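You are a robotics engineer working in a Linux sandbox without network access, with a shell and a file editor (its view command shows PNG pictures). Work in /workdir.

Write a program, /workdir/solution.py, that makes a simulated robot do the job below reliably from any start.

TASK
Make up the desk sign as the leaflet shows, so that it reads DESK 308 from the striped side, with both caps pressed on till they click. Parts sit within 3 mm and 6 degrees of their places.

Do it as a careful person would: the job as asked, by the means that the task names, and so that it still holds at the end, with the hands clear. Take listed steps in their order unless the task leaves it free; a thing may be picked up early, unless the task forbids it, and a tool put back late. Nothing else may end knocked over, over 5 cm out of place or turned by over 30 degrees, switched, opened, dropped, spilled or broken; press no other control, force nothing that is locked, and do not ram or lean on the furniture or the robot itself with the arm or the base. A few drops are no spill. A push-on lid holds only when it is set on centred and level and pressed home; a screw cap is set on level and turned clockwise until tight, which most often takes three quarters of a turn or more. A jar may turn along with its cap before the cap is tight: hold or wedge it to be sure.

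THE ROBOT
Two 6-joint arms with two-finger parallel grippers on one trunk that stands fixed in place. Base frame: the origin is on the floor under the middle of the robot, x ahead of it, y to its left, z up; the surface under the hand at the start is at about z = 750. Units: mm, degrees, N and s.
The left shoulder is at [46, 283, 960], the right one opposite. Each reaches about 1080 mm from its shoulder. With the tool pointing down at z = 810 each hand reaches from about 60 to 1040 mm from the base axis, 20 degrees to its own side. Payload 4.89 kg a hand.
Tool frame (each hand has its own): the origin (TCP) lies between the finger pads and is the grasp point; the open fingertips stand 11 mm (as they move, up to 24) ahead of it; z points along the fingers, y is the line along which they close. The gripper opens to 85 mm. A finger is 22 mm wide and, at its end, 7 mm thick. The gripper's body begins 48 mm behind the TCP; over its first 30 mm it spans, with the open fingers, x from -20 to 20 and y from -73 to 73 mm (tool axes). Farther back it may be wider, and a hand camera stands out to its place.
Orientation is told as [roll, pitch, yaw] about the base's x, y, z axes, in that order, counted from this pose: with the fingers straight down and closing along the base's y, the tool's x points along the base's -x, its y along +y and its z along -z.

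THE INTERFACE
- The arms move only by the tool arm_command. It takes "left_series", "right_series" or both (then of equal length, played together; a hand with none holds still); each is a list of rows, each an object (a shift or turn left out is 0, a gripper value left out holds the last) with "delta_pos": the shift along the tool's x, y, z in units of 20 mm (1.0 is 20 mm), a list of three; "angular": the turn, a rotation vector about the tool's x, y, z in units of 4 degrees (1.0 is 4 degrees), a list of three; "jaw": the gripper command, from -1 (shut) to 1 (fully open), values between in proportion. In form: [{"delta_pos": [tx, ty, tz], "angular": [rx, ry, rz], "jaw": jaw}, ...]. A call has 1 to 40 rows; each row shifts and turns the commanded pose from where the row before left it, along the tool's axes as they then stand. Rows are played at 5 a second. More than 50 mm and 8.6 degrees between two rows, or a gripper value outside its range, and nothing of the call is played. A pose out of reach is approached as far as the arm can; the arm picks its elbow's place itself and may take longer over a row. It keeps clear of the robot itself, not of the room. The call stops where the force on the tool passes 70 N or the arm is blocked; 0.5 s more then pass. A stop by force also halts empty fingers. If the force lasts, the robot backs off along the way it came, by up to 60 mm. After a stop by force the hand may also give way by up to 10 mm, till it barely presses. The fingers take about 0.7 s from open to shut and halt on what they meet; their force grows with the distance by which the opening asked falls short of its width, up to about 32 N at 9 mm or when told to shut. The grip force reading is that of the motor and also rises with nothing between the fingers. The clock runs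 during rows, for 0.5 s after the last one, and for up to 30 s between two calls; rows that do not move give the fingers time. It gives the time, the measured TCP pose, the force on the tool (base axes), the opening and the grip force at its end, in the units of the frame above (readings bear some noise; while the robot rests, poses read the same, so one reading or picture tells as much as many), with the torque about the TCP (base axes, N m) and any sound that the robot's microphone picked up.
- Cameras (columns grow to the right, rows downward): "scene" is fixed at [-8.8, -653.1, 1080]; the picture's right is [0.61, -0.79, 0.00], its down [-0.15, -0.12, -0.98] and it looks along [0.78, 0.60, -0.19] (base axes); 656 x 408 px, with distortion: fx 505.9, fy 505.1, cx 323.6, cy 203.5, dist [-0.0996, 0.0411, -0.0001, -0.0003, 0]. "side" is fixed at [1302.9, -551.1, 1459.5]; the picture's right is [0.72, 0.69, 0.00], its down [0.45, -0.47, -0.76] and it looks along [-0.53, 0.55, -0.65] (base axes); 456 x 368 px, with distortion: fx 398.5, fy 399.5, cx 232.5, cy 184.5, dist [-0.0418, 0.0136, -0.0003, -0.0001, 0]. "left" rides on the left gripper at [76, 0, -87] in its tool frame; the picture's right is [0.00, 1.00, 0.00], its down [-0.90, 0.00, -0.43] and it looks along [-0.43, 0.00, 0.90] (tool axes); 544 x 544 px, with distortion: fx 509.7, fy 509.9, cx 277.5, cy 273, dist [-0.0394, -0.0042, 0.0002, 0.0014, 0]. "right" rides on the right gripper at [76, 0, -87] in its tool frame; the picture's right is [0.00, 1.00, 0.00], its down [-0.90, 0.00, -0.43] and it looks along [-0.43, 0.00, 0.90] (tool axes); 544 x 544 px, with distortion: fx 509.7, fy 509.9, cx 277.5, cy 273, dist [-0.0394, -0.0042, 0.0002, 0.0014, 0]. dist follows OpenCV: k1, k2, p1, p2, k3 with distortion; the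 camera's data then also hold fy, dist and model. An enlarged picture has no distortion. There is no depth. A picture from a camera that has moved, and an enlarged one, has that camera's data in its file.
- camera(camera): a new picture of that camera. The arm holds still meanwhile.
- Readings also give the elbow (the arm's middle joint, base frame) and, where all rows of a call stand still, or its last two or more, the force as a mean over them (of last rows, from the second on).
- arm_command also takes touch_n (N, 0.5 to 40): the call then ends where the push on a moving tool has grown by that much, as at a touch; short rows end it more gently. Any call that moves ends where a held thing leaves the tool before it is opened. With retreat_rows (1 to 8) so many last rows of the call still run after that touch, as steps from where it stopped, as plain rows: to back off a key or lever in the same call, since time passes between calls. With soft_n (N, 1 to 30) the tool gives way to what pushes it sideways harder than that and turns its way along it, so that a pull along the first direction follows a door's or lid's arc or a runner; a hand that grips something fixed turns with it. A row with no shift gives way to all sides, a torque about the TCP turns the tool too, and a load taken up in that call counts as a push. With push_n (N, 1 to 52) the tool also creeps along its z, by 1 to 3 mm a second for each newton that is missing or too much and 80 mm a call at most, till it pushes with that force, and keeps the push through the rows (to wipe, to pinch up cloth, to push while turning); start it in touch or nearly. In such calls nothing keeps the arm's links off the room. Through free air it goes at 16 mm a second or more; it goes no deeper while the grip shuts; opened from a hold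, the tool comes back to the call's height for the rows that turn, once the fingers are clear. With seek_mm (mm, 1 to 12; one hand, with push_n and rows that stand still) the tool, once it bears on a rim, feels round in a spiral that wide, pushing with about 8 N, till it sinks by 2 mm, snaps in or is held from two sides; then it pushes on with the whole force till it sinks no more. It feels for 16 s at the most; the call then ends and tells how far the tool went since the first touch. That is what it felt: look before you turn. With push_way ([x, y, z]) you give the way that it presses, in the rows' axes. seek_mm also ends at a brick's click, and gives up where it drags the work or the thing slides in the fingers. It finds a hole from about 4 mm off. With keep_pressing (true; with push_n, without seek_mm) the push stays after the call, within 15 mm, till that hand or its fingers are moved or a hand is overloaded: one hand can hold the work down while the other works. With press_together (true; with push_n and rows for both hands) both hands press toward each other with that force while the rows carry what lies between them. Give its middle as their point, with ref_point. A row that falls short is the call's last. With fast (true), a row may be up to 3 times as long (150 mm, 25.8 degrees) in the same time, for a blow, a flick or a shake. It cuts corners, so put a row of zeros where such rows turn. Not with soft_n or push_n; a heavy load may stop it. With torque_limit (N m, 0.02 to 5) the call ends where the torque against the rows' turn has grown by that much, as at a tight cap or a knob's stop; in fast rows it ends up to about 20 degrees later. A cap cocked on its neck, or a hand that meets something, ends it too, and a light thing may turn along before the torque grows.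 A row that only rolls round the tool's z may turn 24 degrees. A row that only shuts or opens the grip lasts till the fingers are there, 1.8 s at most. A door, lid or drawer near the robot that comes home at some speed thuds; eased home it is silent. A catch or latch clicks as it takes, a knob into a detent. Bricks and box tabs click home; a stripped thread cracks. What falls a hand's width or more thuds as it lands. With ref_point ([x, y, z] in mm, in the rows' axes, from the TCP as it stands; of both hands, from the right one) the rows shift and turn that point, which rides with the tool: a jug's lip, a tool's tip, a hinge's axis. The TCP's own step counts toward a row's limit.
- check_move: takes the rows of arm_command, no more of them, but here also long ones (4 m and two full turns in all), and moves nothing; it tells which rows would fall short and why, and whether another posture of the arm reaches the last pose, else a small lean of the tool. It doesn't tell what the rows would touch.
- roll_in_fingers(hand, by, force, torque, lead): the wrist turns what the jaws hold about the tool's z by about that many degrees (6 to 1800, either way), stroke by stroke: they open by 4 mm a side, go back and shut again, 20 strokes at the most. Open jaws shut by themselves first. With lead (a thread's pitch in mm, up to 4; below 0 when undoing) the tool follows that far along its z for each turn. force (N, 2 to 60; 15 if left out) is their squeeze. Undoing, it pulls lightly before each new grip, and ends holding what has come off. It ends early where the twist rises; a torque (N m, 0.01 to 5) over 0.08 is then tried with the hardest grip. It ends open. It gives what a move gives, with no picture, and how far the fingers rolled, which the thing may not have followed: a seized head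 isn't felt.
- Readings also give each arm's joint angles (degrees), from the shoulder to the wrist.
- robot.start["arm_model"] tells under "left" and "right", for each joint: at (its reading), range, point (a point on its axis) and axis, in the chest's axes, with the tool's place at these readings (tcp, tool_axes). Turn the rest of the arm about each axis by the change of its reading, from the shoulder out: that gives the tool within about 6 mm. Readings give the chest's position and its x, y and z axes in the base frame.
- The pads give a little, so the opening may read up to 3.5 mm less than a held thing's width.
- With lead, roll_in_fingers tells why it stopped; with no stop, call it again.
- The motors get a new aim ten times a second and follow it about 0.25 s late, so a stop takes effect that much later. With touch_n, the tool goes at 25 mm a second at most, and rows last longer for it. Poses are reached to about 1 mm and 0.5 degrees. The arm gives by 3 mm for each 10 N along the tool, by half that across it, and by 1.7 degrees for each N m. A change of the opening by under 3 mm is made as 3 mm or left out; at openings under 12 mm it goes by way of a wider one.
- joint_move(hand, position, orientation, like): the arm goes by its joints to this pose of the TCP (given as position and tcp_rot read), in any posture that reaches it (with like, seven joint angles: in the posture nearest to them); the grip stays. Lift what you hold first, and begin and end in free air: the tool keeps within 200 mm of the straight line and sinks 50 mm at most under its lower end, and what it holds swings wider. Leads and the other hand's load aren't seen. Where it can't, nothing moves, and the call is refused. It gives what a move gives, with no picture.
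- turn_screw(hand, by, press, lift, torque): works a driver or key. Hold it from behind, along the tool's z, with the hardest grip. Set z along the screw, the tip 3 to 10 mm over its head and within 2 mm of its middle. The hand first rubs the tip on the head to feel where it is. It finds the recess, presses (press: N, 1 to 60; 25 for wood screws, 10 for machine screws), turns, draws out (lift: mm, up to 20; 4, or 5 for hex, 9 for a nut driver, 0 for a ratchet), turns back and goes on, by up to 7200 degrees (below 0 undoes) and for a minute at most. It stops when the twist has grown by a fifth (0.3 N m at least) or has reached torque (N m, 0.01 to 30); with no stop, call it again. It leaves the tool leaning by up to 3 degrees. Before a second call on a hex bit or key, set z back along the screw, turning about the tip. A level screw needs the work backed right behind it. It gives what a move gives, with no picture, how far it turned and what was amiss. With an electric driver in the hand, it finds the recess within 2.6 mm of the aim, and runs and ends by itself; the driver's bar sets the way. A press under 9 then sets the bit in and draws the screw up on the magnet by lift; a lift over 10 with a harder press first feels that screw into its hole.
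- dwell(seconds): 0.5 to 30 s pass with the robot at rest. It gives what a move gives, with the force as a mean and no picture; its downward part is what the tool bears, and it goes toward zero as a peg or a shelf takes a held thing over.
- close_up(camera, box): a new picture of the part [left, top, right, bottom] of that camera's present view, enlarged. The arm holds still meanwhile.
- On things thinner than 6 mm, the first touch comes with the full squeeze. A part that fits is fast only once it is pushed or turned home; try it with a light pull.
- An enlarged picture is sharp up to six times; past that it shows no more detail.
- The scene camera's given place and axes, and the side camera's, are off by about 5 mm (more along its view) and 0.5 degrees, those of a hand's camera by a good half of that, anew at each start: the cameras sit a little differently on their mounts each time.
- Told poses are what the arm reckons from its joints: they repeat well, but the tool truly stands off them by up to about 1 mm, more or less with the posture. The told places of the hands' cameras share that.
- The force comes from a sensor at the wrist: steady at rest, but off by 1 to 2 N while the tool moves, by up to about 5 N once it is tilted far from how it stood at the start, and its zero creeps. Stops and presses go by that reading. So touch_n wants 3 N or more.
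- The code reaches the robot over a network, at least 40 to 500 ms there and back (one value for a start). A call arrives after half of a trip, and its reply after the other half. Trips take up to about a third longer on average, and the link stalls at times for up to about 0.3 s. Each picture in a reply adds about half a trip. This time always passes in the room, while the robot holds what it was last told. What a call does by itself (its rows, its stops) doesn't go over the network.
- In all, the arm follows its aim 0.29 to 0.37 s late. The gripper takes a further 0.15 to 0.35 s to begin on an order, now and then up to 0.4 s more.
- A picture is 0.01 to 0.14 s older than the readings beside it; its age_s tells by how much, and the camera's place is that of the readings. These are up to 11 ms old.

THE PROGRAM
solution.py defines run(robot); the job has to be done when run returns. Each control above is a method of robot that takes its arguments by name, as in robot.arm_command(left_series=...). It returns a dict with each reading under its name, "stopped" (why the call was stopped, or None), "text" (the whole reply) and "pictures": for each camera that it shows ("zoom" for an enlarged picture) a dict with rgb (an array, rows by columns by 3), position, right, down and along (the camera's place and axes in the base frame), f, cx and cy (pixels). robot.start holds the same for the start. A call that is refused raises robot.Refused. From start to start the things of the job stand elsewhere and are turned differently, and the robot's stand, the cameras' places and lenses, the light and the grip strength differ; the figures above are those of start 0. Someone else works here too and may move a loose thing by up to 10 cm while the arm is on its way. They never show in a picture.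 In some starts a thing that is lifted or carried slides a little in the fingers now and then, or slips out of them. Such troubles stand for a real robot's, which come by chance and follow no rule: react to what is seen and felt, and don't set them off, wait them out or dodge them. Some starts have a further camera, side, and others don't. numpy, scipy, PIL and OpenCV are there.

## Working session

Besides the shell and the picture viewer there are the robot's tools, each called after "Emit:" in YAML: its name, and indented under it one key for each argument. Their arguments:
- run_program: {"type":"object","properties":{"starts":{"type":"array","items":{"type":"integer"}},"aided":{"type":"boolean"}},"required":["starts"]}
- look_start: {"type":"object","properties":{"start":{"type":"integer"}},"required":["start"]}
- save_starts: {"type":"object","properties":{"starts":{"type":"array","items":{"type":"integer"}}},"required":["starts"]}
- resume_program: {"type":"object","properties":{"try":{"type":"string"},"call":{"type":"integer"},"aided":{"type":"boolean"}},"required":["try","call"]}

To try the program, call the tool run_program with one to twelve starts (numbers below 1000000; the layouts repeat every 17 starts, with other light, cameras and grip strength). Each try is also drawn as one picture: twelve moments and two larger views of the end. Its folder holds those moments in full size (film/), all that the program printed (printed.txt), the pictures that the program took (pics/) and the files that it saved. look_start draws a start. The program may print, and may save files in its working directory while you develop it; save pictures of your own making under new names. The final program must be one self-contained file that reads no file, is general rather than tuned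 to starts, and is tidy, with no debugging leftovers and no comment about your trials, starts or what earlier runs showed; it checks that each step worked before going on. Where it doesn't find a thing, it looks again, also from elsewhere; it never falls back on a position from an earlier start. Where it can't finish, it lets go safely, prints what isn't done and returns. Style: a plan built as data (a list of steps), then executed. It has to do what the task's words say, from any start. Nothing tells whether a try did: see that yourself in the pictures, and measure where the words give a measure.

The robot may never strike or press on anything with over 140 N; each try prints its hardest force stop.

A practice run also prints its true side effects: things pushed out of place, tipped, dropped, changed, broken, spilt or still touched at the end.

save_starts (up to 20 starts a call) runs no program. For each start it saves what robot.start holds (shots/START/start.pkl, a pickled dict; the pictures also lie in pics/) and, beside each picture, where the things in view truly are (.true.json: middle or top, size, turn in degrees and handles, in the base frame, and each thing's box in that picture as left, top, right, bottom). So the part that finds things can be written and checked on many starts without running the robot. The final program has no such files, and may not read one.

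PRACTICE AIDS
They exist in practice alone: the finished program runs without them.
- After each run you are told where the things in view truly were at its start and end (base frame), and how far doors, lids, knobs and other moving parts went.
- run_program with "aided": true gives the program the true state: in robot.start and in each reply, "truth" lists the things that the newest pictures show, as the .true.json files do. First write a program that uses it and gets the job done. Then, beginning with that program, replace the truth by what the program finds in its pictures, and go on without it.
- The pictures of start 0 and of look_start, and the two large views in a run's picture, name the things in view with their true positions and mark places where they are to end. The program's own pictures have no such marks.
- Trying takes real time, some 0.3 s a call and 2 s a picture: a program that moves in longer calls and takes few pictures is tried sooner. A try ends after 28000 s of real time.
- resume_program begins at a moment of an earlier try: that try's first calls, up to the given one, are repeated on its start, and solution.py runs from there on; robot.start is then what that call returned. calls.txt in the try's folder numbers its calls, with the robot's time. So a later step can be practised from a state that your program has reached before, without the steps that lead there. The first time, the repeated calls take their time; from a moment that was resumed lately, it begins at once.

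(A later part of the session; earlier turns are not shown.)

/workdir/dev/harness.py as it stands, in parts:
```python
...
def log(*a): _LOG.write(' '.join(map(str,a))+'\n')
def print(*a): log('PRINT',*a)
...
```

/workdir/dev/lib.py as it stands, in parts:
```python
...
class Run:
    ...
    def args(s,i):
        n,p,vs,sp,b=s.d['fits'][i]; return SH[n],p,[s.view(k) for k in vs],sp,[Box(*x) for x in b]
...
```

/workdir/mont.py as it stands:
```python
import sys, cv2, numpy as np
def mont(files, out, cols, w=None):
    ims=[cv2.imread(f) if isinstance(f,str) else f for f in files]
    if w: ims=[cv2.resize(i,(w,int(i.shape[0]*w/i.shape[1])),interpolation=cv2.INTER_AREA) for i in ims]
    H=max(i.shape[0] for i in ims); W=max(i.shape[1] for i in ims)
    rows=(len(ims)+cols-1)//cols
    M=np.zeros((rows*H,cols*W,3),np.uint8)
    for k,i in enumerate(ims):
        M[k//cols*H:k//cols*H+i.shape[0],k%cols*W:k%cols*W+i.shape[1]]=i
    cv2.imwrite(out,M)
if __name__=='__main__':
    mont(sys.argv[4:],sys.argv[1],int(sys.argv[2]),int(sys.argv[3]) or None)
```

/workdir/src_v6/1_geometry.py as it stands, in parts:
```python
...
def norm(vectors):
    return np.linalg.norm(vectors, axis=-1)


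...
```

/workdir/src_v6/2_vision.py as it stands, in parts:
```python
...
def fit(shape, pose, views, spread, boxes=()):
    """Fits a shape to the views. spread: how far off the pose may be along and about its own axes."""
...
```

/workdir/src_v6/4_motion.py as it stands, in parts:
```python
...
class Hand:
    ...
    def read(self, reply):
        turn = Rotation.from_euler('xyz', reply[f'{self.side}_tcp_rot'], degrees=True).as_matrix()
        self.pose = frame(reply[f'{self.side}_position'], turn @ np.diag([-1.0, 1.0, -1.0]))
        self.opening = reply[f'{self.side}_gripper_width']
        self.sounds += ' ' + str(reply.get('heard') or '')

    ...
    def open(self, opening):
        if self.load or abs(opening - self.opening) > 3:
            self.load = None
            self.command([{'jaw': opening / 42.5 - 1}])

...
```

```bash
cd /workdir && grep -n "TRUE number eight" runs/037_start136/log.txt | cut -c1-200; sed -n 3345,3358p runs/037_start136/log.txt | cut -c1-220; echo ...;  sed -n 3510,3546p runs/037_start136/log.txt | cut -c1-220
```

```text
9:      TRUE number eight tile (865.0, 256.0, 784.0) -106.0 0
3348:      TRUE number eight tile (865.0, 256.0, 784.0) -107.0 0
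3351:      TRUE number eight tile (864.0, 256.0, 814.0) -107.0 0
3356:      TRUE number eight tile (538.0, 21.0, 753.0) -162.0 89
3363:      TRUE number eight tile (538.0, 21.0, 752.0) -162.0 90
3528:      TRUE number eight tile (538.0, 21.0, 753.0) -162.0 90
3531:      TRUE number eight tile (538.0, 20.0, 781.0) -162.0 90
3538:      TRUE number eight tile (466.0, 46.0, 769.0) -32.0 73
3546:      TRUE number eight tile (364.0, -68.0, 2.0) -136.0 90
    #1292 PIC left f831
   fit1459 DIGIT [1292] [865.  255.8 784. ][-106.5   -0.    -0. ] d [ 0. -0.  0.] [0. 0. 0.] sup 1.00 0.99 n 44
    #1293 t2948.8 l n1  -1 [864.5, 255.5, 797.2] [-0.2, 0.1, 73.3] F [1.7, 0.5, 0.9] w 4.8 36.6  
      TRUE number eight tile (865.0, 256.0, 784.0) -107.0 0
<< grasp  cpu 0.1
    #1294 t2950.7 l n6 {'touch_n': 9}  [864.2, 255.4, 827.5] [-0.2, 0.1, 73.3] F [1.6, 0.4, 0.7] w 4.8 36.1  
      TRUE number eight tile (864.0, 256.0, 814.0) -107.0 0
<< pick  cpu 0.1
>> insert left the 8 tile in its slot [606.6 -51.  794. ][-130.7    0.     0. ]
    #1295 t2956.5 l n27   [564.2, -15.1, 913.2] [-0.1, 0.0, 49.5] F [1.9, 0.7, 0.8] w 0.0 29.7 stopped in row 26 (left hand): the held thing left the tool; the comma thud
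NOTE heard thud
      TRUE number eight tile (538.0, 21.0, 753.0) -162.0 89
NOTE TROUBLE in insert the 8 tile slipped out of the fingers
PRINT the 8 tile in its slot: the 8 tile slipped out of the fingers
...
    #1355 PIC right f1562
   fit1529 DIGIT [1349, 1351, 1353, 1355] [537.4  21.1 752.4][-162.    -0.1  -90.2] d [-0.   0.1 -0.1] [-0.2 -0.1 -0.1] sup 0.96 0.92 n 279
<< examine True <DIGIT  [537.4  21.1 752.5][-162.   -0.  -90.]> cpu 0.4
>> pick move(left grip [  0.  -21.7  -0. ][90. 90.  0.] to False) <DIGIT  [537.4  21.1 752.5][-162.   -0.  -90.]>
>> grasp move(left grip [  0.  -21.7  -0. ][90. 90.  0.] to False) <DIGIT  [537.4  21.1 752.5][-162.   -0.  -90.]> 
    #1356 t3098.5 r n29   [329.7, -483.8, 1129.6] [0.1, -0.1, 0.0] F [-0.5, 0.5, -0.3] w 85.2 0.0  
    #1357 t3103.0 l n19   [575.5, 33.8, 868.4] [-0.3, 0.0, -71.9] F [1.6, 1.0, 0.8] w 85.2 0.0  
    #1358 t3104.5 l n1  0.41176470588235303 [575.4, 34.0, 868.4] [0.0, 0.0, -71.9] F [1.6, 0.9, 1.3] w 60.5 0.1  
    #1359 PIC left f1452
   fit1530 DIGIT [1359] [537.6  20.9 752.5][-162.   -0.  -90.] d [-0.1  0.   0.2] [-0.  0.  0.] sup 0.79 0.59 n 68
    #1360 t3107.7 l n6 {'touch_n': 7}  [537.6, 21.5, 828.6] [0.0, 0.0, -71.9] F [1.7, 0.6, 0.8] w 60.5 0.0  
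    #1361 t3110.6 l n11 {'touch_n': 7}  [537.7, 21.4, 773.9] [0.0, 0.0, -71.9] F [1.8, 0.5, 0.9] w 60.5 0.0  
    #1362 t3111.5 l n1   [537.6, 21.4, 773.8] [0.0, 0.0, -71.9] F [1.8, 0.7, 1.0] w 60.5 0.1  
    #1363 PIC left f1081
   fit1531 DIGIT [1363] [537.4  20.9 752.5][-162.   -0.  -90.] d [0.1 0.  0. ] [0. 0. 0.] sup 0.91 0.89 n 68
    #1364 t3112.9 l n1  0.0117647058823529 [537.7, 21.4, 773.8] [0.0, 0.0, -71.9] F [2.1, 0.8, 0.8] w 43.2 0.1  
    #1365 t3114.2 l n5 {'touch_n': 3}  [537.7, 21.5, 772.2] [0.0, 0.0, -71.9] F [1.4, 0.5, 1.4] w 43.2 0.0 stopped in row 4 (left hand): the force on the tool changed by as much 
    #1366 t3115.7 l n1  -1 [537.8, 21.5, 773.1] [0.0, 0.0, -71.9] F [2.3, 0.5, 2.4] w 36.0 38.9  
      TRUE number eight tile (538.0, 21.0, 753.0) -162.0 90
<< grasp  cpu 0.2
    #1367 t3117.6 l n6 {'touch_n': 9}  [537.3, 21.3, 802.0] [0.0, 0.0, -71.9] F [1.6, 0.4, 0.6] w 36.0 38.9  
      TRUE number eight tile (538.0, 20.0, 781.0) -162.0 90
<< pick  cpu 0.2
>> hand_over left the 8 tile in its slot
>> show left right
    #1368 t3120.7 l n12   [600.3, -0.5, 940.5] [0.2, -45.0, -90.3] F [3.0, -0.4, -0.2] w 0.0 31.6 stopped in row 12 (left hand): the held thing left the tool; the comma thud
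NOTE heard thud
      TRUE number zero tile (634.0, -23.0, 794.0) -131.0 3
      TRUE number eight tile (466.0, 46.0, 769.0) -32.0 73
NOTE TROUBLE in show the tile slipped out of the fingers
PRINT the 8 tile in its slot: the tile slipped out of the fingers
>> unload
<< unload  cpu 0.0
>> survey
    #1369 t3124.7 l n16   [726.0, 138.8, 1100.1] [0.1, -0.1, 0.1] F [1.7, 0.7, 0.0] w 0.0 31.5  thud
NOTE heard thud
      TRUE number eight tile (364.0, -68.0, 2.0) -136.0 90
```

```bash
cd /workdir && cat dev/showfit.py 2>/dev/null || cat showfit.py; cat src/2_vision.py
```

```text
from lib import *
ims=[]
for a in sys.argv[1:]:
    r,ii=a.split(':'); r=Run(r)
    for i in ii.split(','):
        if i[0]=='p': ims.append(draw(r.view(int(i[1:])),[])); continue
        A=r.args(int(i)); f=fit(*A); print(ps(f.pose),round(f.support,2),round(f.weakest,2),[round(t.hits(f.pose).mean(),2) for t in f.traces])
        ims+=[draw(v,[f]) for v in A[2]]
mont(ims,'/workdir/pics/m1.png',min(len(ims),3 if len(ims) in (3,5,6,9) else 4),440)
# ---------------------------------------------------------------------------------------------------
# Pictures, and fitting shapes to them
# ---------------------------------------------------------------------------------------------------

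# The cells into which the desk is divided.
CELL = 2.0
GRID = np.stack(np.meshgrid(np.arange(370, 1250, CELL), np.arange(-690, 690, CELL), [DESK], indexing='ij'), -1)[:, :, 0]


class View:
    """An undistorted picture. mount, the true camera in the told camera's axes, is shared with the hand."""

    def __init__(self, picture, mount, blockers):
        axes = np.array([picture['right'], picture['down'], picture['along']]).T
        self.told = frame(picture['position'], Rotation.from_matrix(axes).as_matrix())
        self.mount, self.blockers = mount, blockers
        self.focal = picture['f']
        self.centre = np.array([picture['cx'], picture['cy']]) - 0.5
        self.rgb = np.ascontiguousarray(picture['rgb'], np.uint8)

    @property
    def camera(self):
        return self.told @ self.mount

    @property
    def eye(self):
        return self.camera[:3, 3]

    def scale(self, point):
        """Pixels to the mm at a point."""
        return self.focal / max((point - self.eye) @ self.camera[:3, 2], 30)

    def project(self, points, camera=None):
        seen = apply(inverse(self.camera if camera is None else camera), points)
        return seen[..., :2] / np.maximum(seen[..., 2:], 1) * self.focal + self.centre

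    def ray(self, pixels):
        flat = (np.asarray(pixels) - self.centre) / self.focal
        return unit(flat @ self.camera[:3, :2].T + self.camera[:3, 2])

    def ground(self, pixels, height):
        """Where the pixels' rays meet the level plane so far above the desk."""
        way = self.ray(pixels)
        return self.eye + way * (DESK + height - self.eye[2]) / np.minimum(way[..., 2:], -0.05)

    def beside(self, boxes, margin):
        """1 where the picture shows none of the boxes."""
        rows, columns = self.rgb.shape[:2]
        pixels = np.stack(np.meshgrid(np.arange(1.5, columns, 4), np.arange(1.5, rows, 4)), axis=-1)
        covered = hidden(self.eye + 2000 * self.ray(pixels).reshape(-1, 3), self.eye, boxes, -margin)
        return np.uint8(cv2.resize(np.float32(covered).reshape(pixels.shape[:2]), (columns, rows)) < 0.1)

    def clear(self):
        """1 where the picture shows something else than the gripper or its own rim."""
        return np.pad(self.beside(self.blockers, 1.2)[3:-3, 3:-3], 3)

    def desk_colour(self):
        return np.float32(np.percentile(cv2.GaussianBlur(self.rgb, (0, 0), 0.8)[self.clear > 0], 75, axis=0))

    @property
    def shades(self):
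        """Red, green and blue as shares of the desk's."""
        return cv2.split(cv2.GaussianBlur(self.rgb / self.desk_colour, (0, 0), 0.8))

    def filled(self, mask):
        """A mask with print and glints filled in."""
        patches = ndimage.label(~mask)[0]
        small = np.bincount(patches.ravel()) < 500 * self.scale(self.ground(self.centre, 20)) ** 2
        return (mask | small[patches]) * self.clear

    def darker(self, share):
        return self.filled(self.shades[0] < share)

    def dark(self):
        """1 where the picture is as dark as tiles and caps are."""
        return self.darker(0.52)

    def navy(self):
        """1 where the picture has the tiles' colour."""
        red, green, blue = (cv2.blur(shade, (3, 3)) + 0.03 for shade in self.shades)
        core = ndimage.binary_opening((blue > 0.6 * (red + green)) & (red < 0.75))
        return self.filled(ndimage.binary_dilation(core, iterations=3) & (red < 0.75))

    def rims(self):
        """For 16 directions, the pixels to the nearest edge at which something dark ends in that direction."""
        red = self.shades[0]
        shade = np.log(cv2.GaussianBlur(red, (0, 0), 0.8) + 0.1)
        right, down = (np.int16(1000 * cv2.Sobel(shade, cv2.CV_32F, *order)) for order in ((1, 0), (0, 1)))
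        edges = (cv2.Canny(right, down, 160, 360, L2gradient=True) > 0) & (cv2.erode(red, np.ones((5, 5))) < 0.7)
        others = (~edges | (np.cos(np.arctan2(down, right) - angle) < 0.92) for angle in np.arange(16) * np.pi / 8)
        gaps = (cv2.distanceTransform(np.uint8(each), cv2.DIST_L2, 3) for each in others)
        return np.stack([np.float16(gap.clip(0, 999)) for gap in gaps])

    def sees(self, points, boxes=()):
        return (self.value(self.clear, points) > 0) & ~hidden(points, self.eye, boxes, 0.45)

    def value(self, image, points):
        """An image's values at the pixels that show the points."""
        pixels = np.clip(np.rint(self.project(points)), 0, np.array(image.shape[1::-1]) - 1).astype(int)
        return image[pixels[..., 1], pixels[..., 0]]

    def sample(self, pixels):
        """The picture's colours at a two-dimensional array of pixels."""
        colours = cv2.remap(self.rgb, np.float32(pixels), None, cv2.INTER_LINEAR, borderMode=cv2.BORDER_REPLICATE)
        return np.float32(colours)

    def chart(self, image, height):
        """An image's values at the cells of the grid, raised by a height."""
        lens = np.array([[self.focal, 0, self.centre[0]], [0, self.focal, self.centre[1]], [0, 0, 1]])
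        warp = lens @ self.camera[:3, :3].T @ np.c_[CELL * Y, CELL * X, GRID[0, 0] + height * Z - self.eye]
        flags = cv2.INTER_LINEAR | cv2.WARP_INVERSE_MAP
        return cv2.warpPerspective(np.float32(image), warp, GRID.shape[1::-1], flags=flags)


def nudged(pose, change):
    """The pose after a small shift and turn in its own axes."""
    return pose @ frame(change[:3], change[3:])


class Trace:
    """How strong an edge the picture has at each distance across a shape's visible edges."""

    STEP = 0.5
    FAINT = 0.018

    def __init__(self, view, shape, pose, reach, boxes):
        rows = shape.outline(inverse(pose) @ view.camera)
        own = placed(shape.boxes, pose) if shape.hull is None else []
        rows = rows[view.sees(apply(pose, rows[:, :3]), list(boxes) + own)]
        self.view, self.points = view, rows[:, :3]
        if not len(rows):
            return
        self.scale = view.scale(apply(pose, self.points.mean(axis=0)))
        self.pixels = view.project(apply(pose, self.points))
        along = unit(view.project(apply(pose, self.points + 0.1 * rows[:, 3:6])) - self.pixels)
        self.across = along[:, ::-1] * (1, -1)
        darker = np.sign(self.offsets(view.project(apply(pose, self.points + 0.1 * rows[:, 6:]))))
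        self.slopes = np.stack([self.offsets(view.project(apply(nudged(pose, change), self.points))) / 0.1
                                for change in 0.1 * np.eye(6)], axis=1)

        self.middle = int((reach * self.scale + 5) / self.STEP)
        steps = np.arange(-self.middle, self.middle + 1) * self.STEP
        lines = self.pixels[:, None] + steps[:, None] * self.across[:, None]
        profile = np.mean([view.sample(lines + side * along[:, None]) for side in (-1.5, -0.5, 0.5, 1.5)], axis=0)
        rise = ndimage.gaussian_filter1d(profile, 1.6, axis=1, order=1) / self.STEP
        rise /= profile.mean(axis=(1, 2), keepdims=True) + 40
        self.strength = np.sqrt((rise ** 2).mean(axis=2)) * (darker[:, None] * rise.sum(axis=2) <= 0)

    def offsets(self, pixels):
        return ((pixels - self.pixels) * self.across).sum(axis=1)

    def merit(self, changes, slack):
        """For each change of pose, how many samples come within slack (mm) of an edge."""
        clear = self.strength ** 2 / (self.strength ** 2 + (2.5 * self.FAINT) ** 2)
        width = 1 + 2 * int(slack * self.scale / self.STEP)
        clear = ndimage.uniform_filter1d(ndimage.maximum_filter1d(clear, width, axis=1), width, axis=1)
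        index = np.rint(changes @ self.slopes.T / self.STEP + self.middle).astype(int)
        return clear[np.arange(len(clear)), np.clip(index, 0, 2 * self.middle)].sum(axis=1)

    def snap(self, slack):
        """Picks the edge that is strong and near for each sample; found is nan where there is none."""
        low, mid, high = self.strength[:, :-2], self.strength[:, 1:-1], self.strength[:, 2:]
        place = np.arange(1 - self.middle, self.middle) + (low - high) / np.minimum(2 * (low - 2 * mid + high), -1e-9)
        away = place * self.STEP / max(slack * self.scale, 1.2)
        peaks = (mid > low) & (mid >= high) & (mid > self.FAINT) & (np.abs(away) < 2)
        best = np.arange(len(mid)), np.where(peaks, mid / (1 + away ** 2), 0).argmax(axis=1)
        self.found = np.where(peaks[best], place[best] * self.STEP, np.nan)
        return self

    def misses(self, pose, camera=None):
        """Pixels between the shape's edges at this pose and the edges found; nan where there is none."""
        return self.offsets(self.view.project(apply(pose, self.points), camera)) - self.found

    def hits(self, pose):
        return np.abs(self.misses(pose)) < max(0.9, 0.35 * self.scale)


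def trace_all(views, shape, pose, reach, boxes):
    traces = [Trace(view, shape, pose, reach, boxes) for view in views]
    return [trace for trace in traces if len(trace.points) >= 8]


def solve(misses, spread):
    """The changes, each about as large as its spread, that bring the misses to zero, outliers aside."""
    spread = np.array(spread, float)
    free = np.eye(len(spread))[spread > 0] * spread

    def residuals(values):
        off = np.nan_to_num(np.concatenate(misses(values @ free))) / 0.5
        return np.r_[np.sign(off) * np.sqrt(np.log1p(off ** 2)), 2 * values]

    def slopes(values):
        here = residuals(values)
        return np.stack([(residuals(values + step) - here) / 1e-4 for step in 1e-4 * np.eye(len(free))], axis=1)

    return least_squares(residuals, np.zeros(len(free)), slopes, max_nfev=30).x @ free


# support: the share of the visible edge samples that were found; weakest: the same for the worst-fixed direction.
Fit = namedtuple('Fit', 'pose support weakest samples traces', defaults=(0.0, 0.0, 0, ()))


def quality(found):
    return found.support + found.weakest


def fit(shape, pose, views, spread, boxes=()):
    """Fits a shape to the views. spread: how far off the pose may be along and about its own axes."""
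    spread = np.array(spread, float)
    lever = np.radians([norm(np.delete(shape.half, axis)) for axis in range(3)])
    doubt = max(spread[:3].max(), (spread[3:] * lever).max())
    random = np.random.default_rng(0)
    share = 1.0
    while share * doubt > 0.7:
        traces = trace_all(views, shape, pose, 2 * share * doubt, boxes)
        if not traces:
            return Fit(pose)
        changes = random.uniform(-share, share, (2500, 6)) * spread
        for scatter in (share / 5, share / 10, 0):
            best = changes[sum(trace.merit(changes, share * doubt / 9) for trace in traces).argsort()[-50:]]
            changes = random.normal(best.repeat(20, axis=0), scatter * spread).clip(-share * spread, share * spread)
        pose = nudged(pose, best[-1])
        share /= 3
    for slack in (0.6, 0.3):
        traces = [trace.snap(slack) for trace in trace_all(views, shape, pose, 2 * slack, boxes)]
        if not traces:
            return Fit(pose)
        pose = nudged(pose, solve(lambda change: [trace.misses(nudged(pose, change)) for trace in traces], spread))
    hits = np.concatenate([trace.hits(pose) for trace in traces])
    weight = unit(np.vstack([trace.slopes[:, :3] for trace in traces]))[:, spread[:3] >= 1] ** 2
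    weakest = (hits @ weight / (weight.sum(axis=0) + 0.5)).min(initial=1.0)
    return Fit(pose, hits.mean(), weakest, len(hits), traces)


def calibrate(fits, mount):
    """Corrects a camera's mount so that fits of one level thing from several sides agree; gives its pose."""
    traces = [each.traces[0] for each in fits]
    pose = frame(np.r_[fits[0].pose[:2, 3], DESK], bearing(fits[0].pose[:3, 0]) * Z)

    def misses(change):
        return [trace.misses(nudged(pose, change[:6]), trace.view.told @ nudged(mount, change[6:])) for trace in traces]

    spread = np.array([20, 20, 0.3, 0, 0, 5, 4, 4, 6, 0.4, 0.4, 0.4])
    rough = solve(lambda change: [each / 12 for each in misses(change)], spread)
    change = rough + solve(lambda change: misses(rough + change), spread / 4)
    mount[:] = nudged(mount, change[6:])
    return nudged(pose, change[:6])
```

```bash
cd /workdir/dev && python showfit.py 037_start136:107,108,p137 && ls ../runs/037_start136/ ../runs/037_start136/film | head -40
```

```text
[664.04  92.95 778.  ] [-130.69    0.     -0.  ] 0.48 0.43 [np.float64(0.48)]
[665.14  92.01 778.  ] [-130.69    0.     -0.  ] 0.21 0.23 [np.float64(0.21)]
../runs/037_start136/:
calls.txt
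dump.pkl
film
film.png
log.txt
notes.txt
pics
printed.txt
solution.py

../runs/037_start136/film:
00_0s.png
01_131s.png
02_403s.png
03_1011s.png
04_1569s.png
05_2397s.png
06_3281s.png
07_4272s.png
08_5253s.png
09_6461s.png
10_7943s.png
11_9394s.png
```

View /workdir/pics/m1.png

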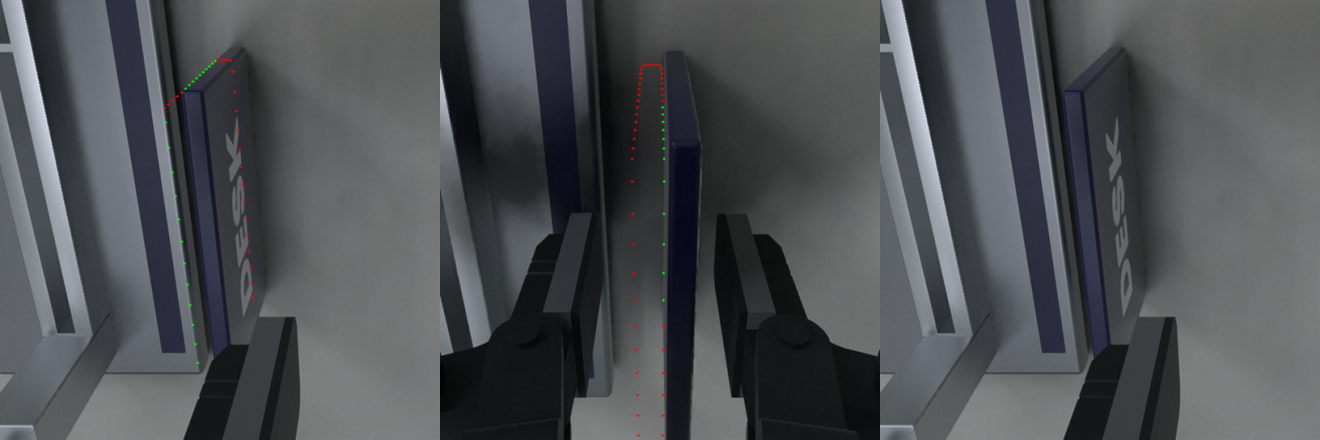

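```bash
cd /workdir/dev && cat lib.py | head -60; grep -n "def level_spread" -A8 ../src/3_finding.py; cat > t50.py <<'E'
import re,glob
import numpy as np
rows=[]
for f in sorted(glob.glob('/workdir/runs/03[2-7]_start*/log.txt')):
    L=open(f).read().split('\n')
    for i,l in enumerate(L):
        if l.startswith('>> grasp'):
            fits=[]; res='?'
            for m in L[i+1:i+40]:
                if m.strip().startswith('fit'): fits.append(m.strip())
                if m.startswith('<< grasp'): res='ok'; break
                if m.startswith('NOTE TROUBLE'): res=m[5:]; break
            def p(s):
                m=re.match(r'fit(\d+) (\w+).* d \[(.*?)\] \[(.*?)\] sup ([\d.]+) ([\d.]+) n (\d+)',s)
                return int(m[1]),m[2],round(float(np.linalg.norm([float(x) for x in m[3].split()])),1),float(m[5]),float(m[6]),int(m[7])
            rows.append((f.split('/')[-2],[p(s) for s in fits],res))
print(len(rows))
for r in rows:
    if not r[1] or r[1][0][2]>1.2 or r[1][0][3]<0.65 or r[2]!='ok' or r[1][1][3]<0.5: print(*r)
E
python t50.py
```

```text
import glob,json,pickle,sys,os
sys.path.insert(0,'/workdir')
from mont import mont
for f in sorted(glob.glob('/workdir/src/[0-9]*.py')): exec(compile(open(f).read(),f,'exec'),globals())
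np.set_printoptions(suppress=True,precision=2,linewidth=200)
def loadpic(path):
    j=json.load(open(path[:-4]+'.json')); j['rgb']=cv2.imread(path)[...,::-1]; return j
def draw(view,fits):
    im=np.ascontiguousarray(view.rgb[...,::-1]).astype(np.uint8)
    for f in fits:
        for t in f.traces:
            if t.view is view:
                for a,h in zip(view.project(apply(f.pose,t.points)),t.hits(f.pose)): cv2.circle(im,tuple(int(round(c*16)) for c in a),14,(0,255,0) if h else (0,0,255),-1,cv2.LINE_AA,4)
    return im
def ps(p): return f"{p[:3,3].round(2)} {Rotation.from_matrix(p[:3,:3]).as_euler('ZYX',degrees=True).round(2)}"
def load_survey(s):
    d=pickle.load(open(sorted(glob.glob(f'/workdir/runs/*_start{s}/survey.pkl'))[-1],'rb'))
    M={'left':np.eye(4),'right':np.eye(4)}; T={}
    vs=[]
    for v in d['views']:
        w=View(v['pic'],M[v['side']],placed(gripper_boxes(v['opening']),v['pose'])); w.side=v['side']; vs.append(w)
        for t in (v['truth'] or [])+d['truth']: T[(t['name'],tuple(t['centre']))]=t
    return vs,M,list(T.values())
NAMES={'word tile':'DESK','number three tile':'3','number zero tile':'0','number eight tile':'8','number five tile':'5','number six tile':'6','top rail':'rail','post cap':'cap'}
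def truth_things(T):
    th=[]
    for t in T:
        P=frame(t['centre'],t['yaw']*Z)
        if t['name'] in NAMES: th.append(Thing(shape_of(NAMES[t['name']]),shifted(P,-.25*Z*(t['name']=='post cap')),NAMES[t['name']]))
        if t['name']=='sign stand': th.append(Thing(STAND,shifted(P,-45*Z),'stand'))
        if t['name']=='word tile': th.append(Thing(list(BLOCK_SLOTS)[0],shifted(P,-34*Z),'block'))
        if t['name']=='number zero tile': th.append(Thing(list(BLOCK_SLOTS)[1],P@frame((-55,0,-34)),'block'))
    return th
def fake_hands(s=0):
    class R: pass
    r=R(); r.start=pickle.load(open(f'/workdir/shots/{s}/start.pkl','rb'))
    return [Hand(r,'left'),Hand(r,'right')]
def lean(p): return round(np.degrees(np.arccos(min(1,-p[2,2]))))
SH={'STAND':STAND,'RAIL':RAIL,'CAP':CAP,'WORD':WORD_TILE,'DIGIT':DIGIT_TILE}
class Run:
    def __init__(s,name):
        s.dir=sorted(glob.glob(f'/workdir/runs/*{name}'))[-1]; s.d=pickle.load(open(s.dir+'/dump.pkl','rb'))
        fs=sorted(glob.glob(s.dir+'/pics/*zoom.png') or glob.glob(s.dir.replace('runs','keep')+'/*zoom.png'),key=lambda f:int(os.path.basename(f).split('_')[0])); s.meta={v['n']:(v,f) for v,f in zip(s.d['views'],fs)}; s.M=s.d['mounts']
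    def view(s,n):
        v,f=s.meta[n]; w=View({**v['pic'],'rgb':cv2.imread(f)[...,::-1]},s.M[v['side']],placed(gripper_boxes(v['opening']),v['pose'])); w.n=n; w.side=v['side']; w.tool=v['pose']; w.load=v['load']; return w
    def args(s,i):
        n,p,vs,sp,b=s.d['fits'][i]; return SH[n],p,[s.view(k) for k in vs],sp,[Box(*x) for x in b]
def surveys(name):
    r=Run(name); return [[r.view(n) for n in g] for g in sorted(set(tuple(f[2]) for f in r.d['fits'] if len(f[2])>=12))]
def truth_log(name):
    import re; out=[]; n=0
    for l in open(sorted(glob.glob(f'/workdir/runs/*{name}'))[-1]+'/log.txt'):
        if m:=re.match(r'\s+#(\d+)',l): n=int(m[1])
        if m:=re.match(r'\s+TRUE (.*) \((.*)\) (\S+) (\S+)',l): out.append((n,m[1],np.array(eval(m[2])),eval(m[3]),eval(m[4])))
    return out
def fake_leaflet(s,T):
    t=[(t['centre'],t['yaw']) for t in T if 'leaf' in t['name']]
    c,y=t[0] if t else {2:((1152,246,883),-90),10:((1146,330,883),-85),16:((1135,340,883),-88)}[s]
    return Thing(Shape([box((-232,-6,-150),(232,150,152))]),frame(c,y*Z)@frame(-30*Y,-25*X),'leaflet')
def examines(name):
105:def level_spread(pose, shift, turn):
106-    """The freedom of a thing that stays on what it lies on."""
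107-    up = np.arange(3) == np.abs(pose[2, :3]).argmax()
108-    return np.r_[shift * ~up, turn * up]
109-
110-
111-def darkness(points, views, masks, boxes):
112-    """For each point, the share of the views of it whose masks mark it dark, and the number of those views."""
113-    seen = np.array([view.sees(points, boxes) for view in views])
289
032_start112 [(39, 'WORD', 2.2, 0.71, 0.51, 31), (40, 'WORD', 0.1, 0.48, 0.48, 27)] ok
032_start112 [(131, 'CAP', 1.4, 1.0, 0.98, 70), (132, 'CAP', 0.4, 0.0, 0.0, 70)] TROUBLE in grasp the cap did not come between the fingers
032_start115 [(80, 'DIGIT', 1.0, 0.43, 0.39, 68), (81, 'DIGIT', 1.2, 0.59, 0.56, 68)] ok
032_start115 [(146, 'DIGIT', 0.6, 0.49, 0.4, 68), (147, 'DIGIT', 0.2, 0.72, 0.67, 68)] ok
032_start117 [(117, 'DIGIT', 3.6, 0.61, 0.3, 33), (118, 'DIGIT', 1.8, 0.64, 0.63, 50)] ok
032_start117 [(195, 'CAP', 0.2, 0.99, 0.96, 70), (196, 'CAP', 0.6, 0.0, 0.0, 70)] TROUBLE in grasp the cap did not come between the fingers
032_start118 [(168, 'RAIL', 0.2, 0.62, 0.58, 237), (169, 'RAIL', 0.1, 0.82, 0.81, 50)] ok
032_start118 [(191, 'CAP', 0.4, 0.99, 0.97, 70), (192, 'CAP', 0.1, 0.0, 0.0, 70)] TROUBLE in grasp the cap did not come between the fingers
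032_start118 [(227, 'CAP', 1.3, 0.99, 0.96, 70), (228, 'CAP', 0.3, 0.96, 0.98, 70)] ok
032_start119 [(173, 'CAP', 2.0, 0.99, 0.96, 70), (174, 'CAP', 0.1, 0.97, 0.97, 70)] ok
032_start121 [(120, 'RAIL', 0.3, 0.82, 0.87, 228), (121, 'RAIL', 2.7, 0.0, 0.0, 105)] TROUBLE in grasp the rail did not come between the fingers
032_start123 [(63, 'DIGIT', 0.5, 0.48, 0.41, 69), (64, 'DIGIT', 0.2, 0.57, 0.62, 68)] ok
032_start123 [(193, 'DIGIT', 0.5, 0.49, 0.47, 69), (194, 'DIGIT', 0.2, 0.74, 0.69, 68)] ok
036_start118 [(196, 'CAP', 1.6, 0.96, 0.94, 70), (197, 'CAP', 0.5, 0.81, 0.87, 70)] ok
036_start121 [(193, 'CAP', 0.2, 0.99, 0.95, 70), (194, 'CAP', 0.1, 0.0, 0.0, 70)] TROUBLE in grasp the cap did not come between the fingers
037_start128 [(118, 'RAIL', 1.5, 0.74, 0.71, 159), (119, 'RAIL', 0.1, 0.96, 0.95, 46)] ok
037_start129 [(40, 'WORD', 2.6, 0.7, 0.65, 33), (41, 'WORD', 0.8, 0.74, 0.73, 42)] ok
037_start130 [(514, 'CAP', 0.5, 1.0, 0.98, 70), (515, 'CAP', 1.8, 0.0, 0.0, 70)] TROUBLE in grasp the cap did not come between the fingers
037_start131 [(244, 'DIGIT', 0.6, 0.82, 0.66, 68), (245, 'DIGIT', 0.2, 0.0, 0.0, 70)] TROUBLE in grasp the tile did not come between the fingers
037_start131 [(394, 'DIGIT', 1.4, 0.86, 0.51, 49), (395, 'DIGIT', 0.3, 0.76, 0.81, 59)] ok
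037_start135 [(345, 'DIGIT', 0.9, 0.57, 0.59, 68), (346, 'DIGIT', 0.1, 0.88, 0.99, 68)] ok
037_start136 [(107, 'WORD', 5.5, 0.49, 0.43, 45), (108, 'WORD', 1.4, 0.21, 0.23, 56)] TROUBLE in grasp the DESK tile did not come between the fingers
037_start136 [(180, 'WORD', 5.3, 0.48, 0.44, 46), (181, 'WORD', 1.4, 0.27, 0.29, 56)] TROUBLE in grasp the DESK tile did not come between the fingers
037_start136 [(251, 'WORD', 5.2, 0.49, 0.47, 47), (252, 'WORD', 2.0, 0.22, 0.25, 54)] TROUBLE in grasp the DESK tile did not come between the fingers
037_start136 [(323, 'WORD', 5.7, 0.56, 0.43, 45), (324, 'WORD', 1.7, 0.18, 0.19, 56)] TROUBLE in grasp the DESK tile did not come between the fingers
037_start136 [(395, 'WORD', 5.3, 0.48, 0.45, 48), (396, 'WORD', 1.6, 0.22, 0.24, 54)] TROUBLE in grasp the DESK tile did not come between the fingers
037_start136 [(499, 'WORD', 5.1, 0.49, 0.46, 45), (500, 'WORD', 1.7, 0.23, 0.25, 56)] TROUBLE in grasp the DESK tile did not come between the fingers
037_start136 [(601, 'WORD', 5.2, 0.53, 0.5, 47), (602, 'WORD', 1.2, 0.28, 0.3, 54)] TROUBLE in grasp the DESK tile did not come between the fingers
037_start136 [(672, 'WORD', 5.6, 0.48, 0.43, 44), (673, 'WORD', 1.7, 0.16, 0.18, 56)] TROUBLE in grasp the DESK tile did not come between the fingers
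037_start136 [(743, 'WORD', 5.2, 0.48, 0.46, 48), (744, 'WORD', 1.4, 0.26, 0.28, 54)] TROUBLE in grasp the DESK tile did not come between the fingers
037_start136 [(817, 'WORD', 5.3, 0.49, 0.44, 45), (818, 'WORD', 1.3, 0.32, 0.35, 56)] TROUBLE in grasp the DESK tile did not come between the fingers
037_start136 [(922, 'WORD', 5.1, 0.49, 0.47, 47), (923, 'WORD', 1.3, 0.22, 0.24, 54)] TROUBLE in grasp the DESK tile did not come between the fingers
037_start136 [(1160, 'WORD', 4.7, 0.48, 0.44, 46), (1161, 'WORD', 1.6, 0.32, 0.35, 56)] TROUBLE in grasp the DESK tile did not come between the fingers
037_start136 [(1360, 'DIGIT', 0.6, 0.78, 0.74, 68), (1361, 'DIGIT', 2.2, 0.01, 0.03, 70)] TROUBLE in grasp the 0 tile did not come between the fingers
```

```bash
cd /workdir/dev && df -h /workdir | tail -1; cat > t51.py <<'E'
exec(open('t50.py').read().split('print(len(rows))')[0])
from lib import *
from multiprocessing import Pool
def go(r):
    try:
        R=Run(r[0]); sh,p,vs,sp,b=R.args(r[1][0][0])
    except Exception as e: return None
    w=fit(sh,p,vs,sp,b); t=fit(sh,p,vs,np.array(sp)/4,b)
    return r[0],r[1][0][0],r[1][0][1],[round(float(x),2) for x in (norm(w.pose[:3,3]-p[:3,3]),w.support,w.weakest,norm(t.pose[:3,3]-p[:3,3]),t.support,t.weakest)],r[2][:10]
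with Pool(4) as P: out=[o for o in P.map(go,[r for r in rows if r[1]]) if o]
print(len(out))
for o in out:
    v=o[3]
    if v[0]>1.2 or v[1]<0.65 or v[4]<0.65: print(*o)
E
python t51.py
```

```text
/dev/vda        252G  9.5G   72G  12% /
289
032_start112 39 WORD [2.26, 0.71, 0.51, 0.96, 0.74, 0.6] ok
032_start112 131 CAP [1.4, 1.0, 0.98, 1.4, 1.0, 0.98] TROUBLE in
032_start115 80 DIGIT [1.04, 0.43, 0.39, 1.04, 0.41, 0.38] ok
032_start115 146 DIGIT [0.65, 0.49, 0.4, 0.65, 0.47, 0.39] ok
032_start117 117 DIGIT [3.66, 0.61, 0.3, 3.3, 0.67, 0.42] ok
032_start118 168 RAIL [0.19, 0.62, 0.58, 0.19, 0.61, 0.57] ok
032_start118 227 CAP [1.31, 0.99, 0.96, 1.38, 0.99, 0.97] ok
032_start119 173 CAP [2.02, 0.99, 0.96, 2.02, 0.99, 0.96] ok
032_start123 63 DIGIT [0.49, 0.48, 0.41, 0.49, 0.48, 0.41] ok
032_start123 193 DIGIT [0.47, 0.49, 0.47, 0.46, 0.49, 0.47] ok
036_start118 196 CAP [1.59, 0.96, 0.94, 1.59, 0.96, 0.94] ok
037_start128 118 RAIL [1.5, 0.74, 0.71, 1.5, 0.74, 0.71] ok
037_start129 40 WORD [2.65, 0.7, 0.65, 0.87, 0.68, 0.44] ok
037_start129 90 DIGIT [1.16, 0.65, 0.58, 1.14, 0.6, 0.53] ok
037_start131 394 DIGIT [1.35, 0.86, 0.51, 1.34, 0.86, 0.51] ok
037_start135 345 DIGIT [0.92, 0.57, 0.59, 0.92, 0.57, 0.59] ok
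037_start136 107 WORD [5.5, 0.48, 0.43, 1.7, 0.56, 0.5] TROUBLE in
037_start136 180 WORD [5.35, 0.48, 0.44, 1.55, 0.53, 0.5] TROUBLE in
037_start136 251 WORD [5.2, 0.48, 0.46, 0.22, 0.7, 0.57] TROUBLE in
037_start136 323 WORD [5.71, 0.57, 0.43, 0.42, 0.67, 0.53] TROUBLE in
037_start136 395 WORD [5.28, 0.48, 0.45, 0.1, 0.59, 0.42] TROUBLE in
037_start136 499 WORD [5.09, 0.49, 0.46, 1.36, 0.53, 0.5] TROUBLE in
037_start136 601 WORD [5.19, 0.52, 0.49, 0.14, 0.59, 0.44] TROUBLE in
037_start136 672 WORD [5.6, 0.48, 0.43, 1.79, 0.55, 0.49] TROUBLE in
037_start136 743 WORD [5.18, 0.48, 0.46, 0.16, 0.7, 0.57] TROUBLE in
037_start136 817 WORD [5.28, 0.48, 0.44, 1.5, 0.56, 0.5] TROUBLE in
037_start136 922 WORD [5.15, 0.5, 0.49, 0.3, 0.7, 0.57] TROUBLE in
037_start136 1160 WORD [4.63, 0.48, 0.44, 0.87, 0.58, 0.51] TROUBLE in
```

```bash
cd /workdir/dev && cat t42.py; cat x_drop.py; grep -n MEETING ../src/*.py; nproc
```

```text
from lib import *
import time
def layout(s):
    T={}
    for f in glob.glob(f'/workdir/shots/{s}/pics/*.true.json'):
        j=json.load(open(f)); j=j if isinstance(j,list) else j.get('things')
        for t in j: T[(t['name'],tuple(t['centre']))]=t
    try:
        for t in load_survey(s)[2]: T[(t['name'],tuple(t['centre']))]=t
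    except Exception as e: pass
    T=list(T.values()); th=[]
    for t in truth_things(T)+[fake_leaflet(s,T)]:
        if not any(o.label==t.label and norm(o.position-t.position)<5 for o in th): th.append(t)
    return th
class R: pass
r=R(); r.start=pickle.load(open('/workdir/shots/0/start.pkl','rb'))
FREE=np.minimum(np.minimum(GRID[...,0]-430,1100-GRID[...,0]),600-np.abs(GRID[...,1])).clip(0)
class Sim(Job):
    def find(s,step): return min((t for t in s.things if t.label==step.part),key=lambda t:norm(t.position-s.seat(step)[:3,3]))
    def carry(s,move,thing,step):
        if move.end is None: s.log.append('lift'); raise Trouble('lift')
        s.log.append(f"{move.hand.side[0]}{lean(move.end@move.grip)}")
        if norm(move.end[:3,3]-s.seat(step)[:3,3])>1: thing.pose=move.end; s.log[-1]+='H' if move.end[2,2]>.9 else 'LAY'
        else: s.things.remove(thing); s.seated.append(step)
    def drag(s,thing,sl):
        off=apply(inverse(thing.pose),apply(sl.pose,fingertip(0)*Z))
        s.log.append(f"[{thing.label} {'TOP' if sl.on_top else 'push'} {sl.hand.side[0]}{lean(sl.pose)} x{off[0]:.0f} {sl.stroke[:2].round()}]")
        st=sl.stroke-(0 if sl.on_top else 12*unit(sl.stroke))
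        if 40<abs(off[0])<110:
            piv=apply(thing.pose,-np.sign(off[0])*70*X); arm=apply(thing.pose,off[0]*X)-piv
            thing.pose=turned(thing.pose,np.degrees(np.cross(arm,st)/(arm@arm)),piv)
        elif not(sl.on_top and lean(sl.pose)>20): thing.pose=shifted(thing.pose,st)
        return True
def sim(s,label,shift,yaw=0):
    j=Sim(r); th=layout(s); j.free=FREE; j.log=[]
    j.stand=[t for t in th if t.label=='stand'][0]; j.things=[t for t in th if t is not j.stand]
    if label:
        t=[t for t in th if t.label==label][0]; t.pose=shifted(t.pose,shift)@frame(turn=yaw*Z)
        if distances(surface(solids([t])[0],6),solids(o for o in th if o is not t)).min()<4: return None
    t0=time.time(); ok=True
    for step in PLAN:
        if label in('rail','cap') and PLAN.index(step)<(4 if label=='rail' else 5) : j.things.remove(j.find(step)); j.seated.append(step); continue
        if label=='rail' and step.part=='cap': continue
        j.log.append('|')
        try:
            for _ in range(6):
                if step not in j.seated: j.advance(step)
        except Trouble as e: j.log.append(str(e))
        if step not in j.seated: ok=False; break
    return ok,f"{s} {label} {np.round(shift)[:2]} {'ok' if ok else 'FAIL'} {' '.join(j.log)} {time.time()-t0:.0f}s"
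if __name__=='__main__':
    print(sim(13,'stand',(53,-65,0))[1]); print(sim(2,'rail',(73,2,0),2)[1])
    for s in range(17): print(sim(s,'',(0,0,0))[1])
# experiment: let parts fall on the way, to exercise the recovery
_insert0=Job.insert; _dropped=set(); _rng=[None]
DROP_P=0.6
def insert(self,hand,step,end):
    if _rng[0] is None: _rng[0]=np.random.default_rng(int(np.asarray(hand.robot.start['pictures']['left']['rgb']).sum()))
    r=_rng[0]
    if step not in _dropped:
        _dropped.add(step)
        if r.random()<DROP_P:
            goal=end@inverse(hand.load.pose); u=r.random()
            hover=shifted(goal,(105-step.seat[2]+hand.load.shape.half[2])*Z)
            if u<0.5:
                pose=shifted(hand.aim,r.normal(0,6,3)*(1,1,0)+r.uniform(0,70)*Z)
                hand.move(hand.arm.raised(turned(pose,r.normal(0,9,3),pose[:3,3]),0))
            else:
                if u<0.8: pose=shifted(hover,(hand.pose[:3,3]-hover[:3,3])*(1,1,0)*r.uniform(0.2,1))
                elif u<0.94: pose=shifted(hover,goal[:3,1]*np.copysign(55,-goal[:3,1]@self.stand.pose[:3,1]))
                else: pose=shifted(hover,r.normal(0,5,3)*(1,1,0))
                self.go(hand,hand.arm.raised(pose,DESK+120))
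            hand.open(hand.opening+14); hand.follow([],settle=8)
            note('DROP',step.part,pose[:3,3].round())
            raise Trouble('dropped for test')
    _insert0(self,hand,step,end)
Job.insert=insert
TRIES=10
def work(self):
    for step in PLAN:
        ok=self.carry_out(step)
        note('STEP',step.part,'ok' if ok else 'FAILED')
        if not ok and step.part=='rail': break
    self.unload(); self.park(self.hands)
Job.work=work
../src/5_planning.py:11:MEETING = (600, 0, DESK + 190)
../src/5_planning.py:173:        return fingers + gripper - 0.2 * norm(thing.position + shift - MEETING)
../src/5_planning.py:185:              if abs(unit(shift) @ thing.pose[:3, 0]) < 0.42 and shift @ (MEETING - thing.position) > 0]
../src/5_planning.py:210:    poses = [frame(MEETING, (toward + swing) * Z) @ frame(turn=(180 - lean) * Y) @ frame(turn=twist * Z)
2
```

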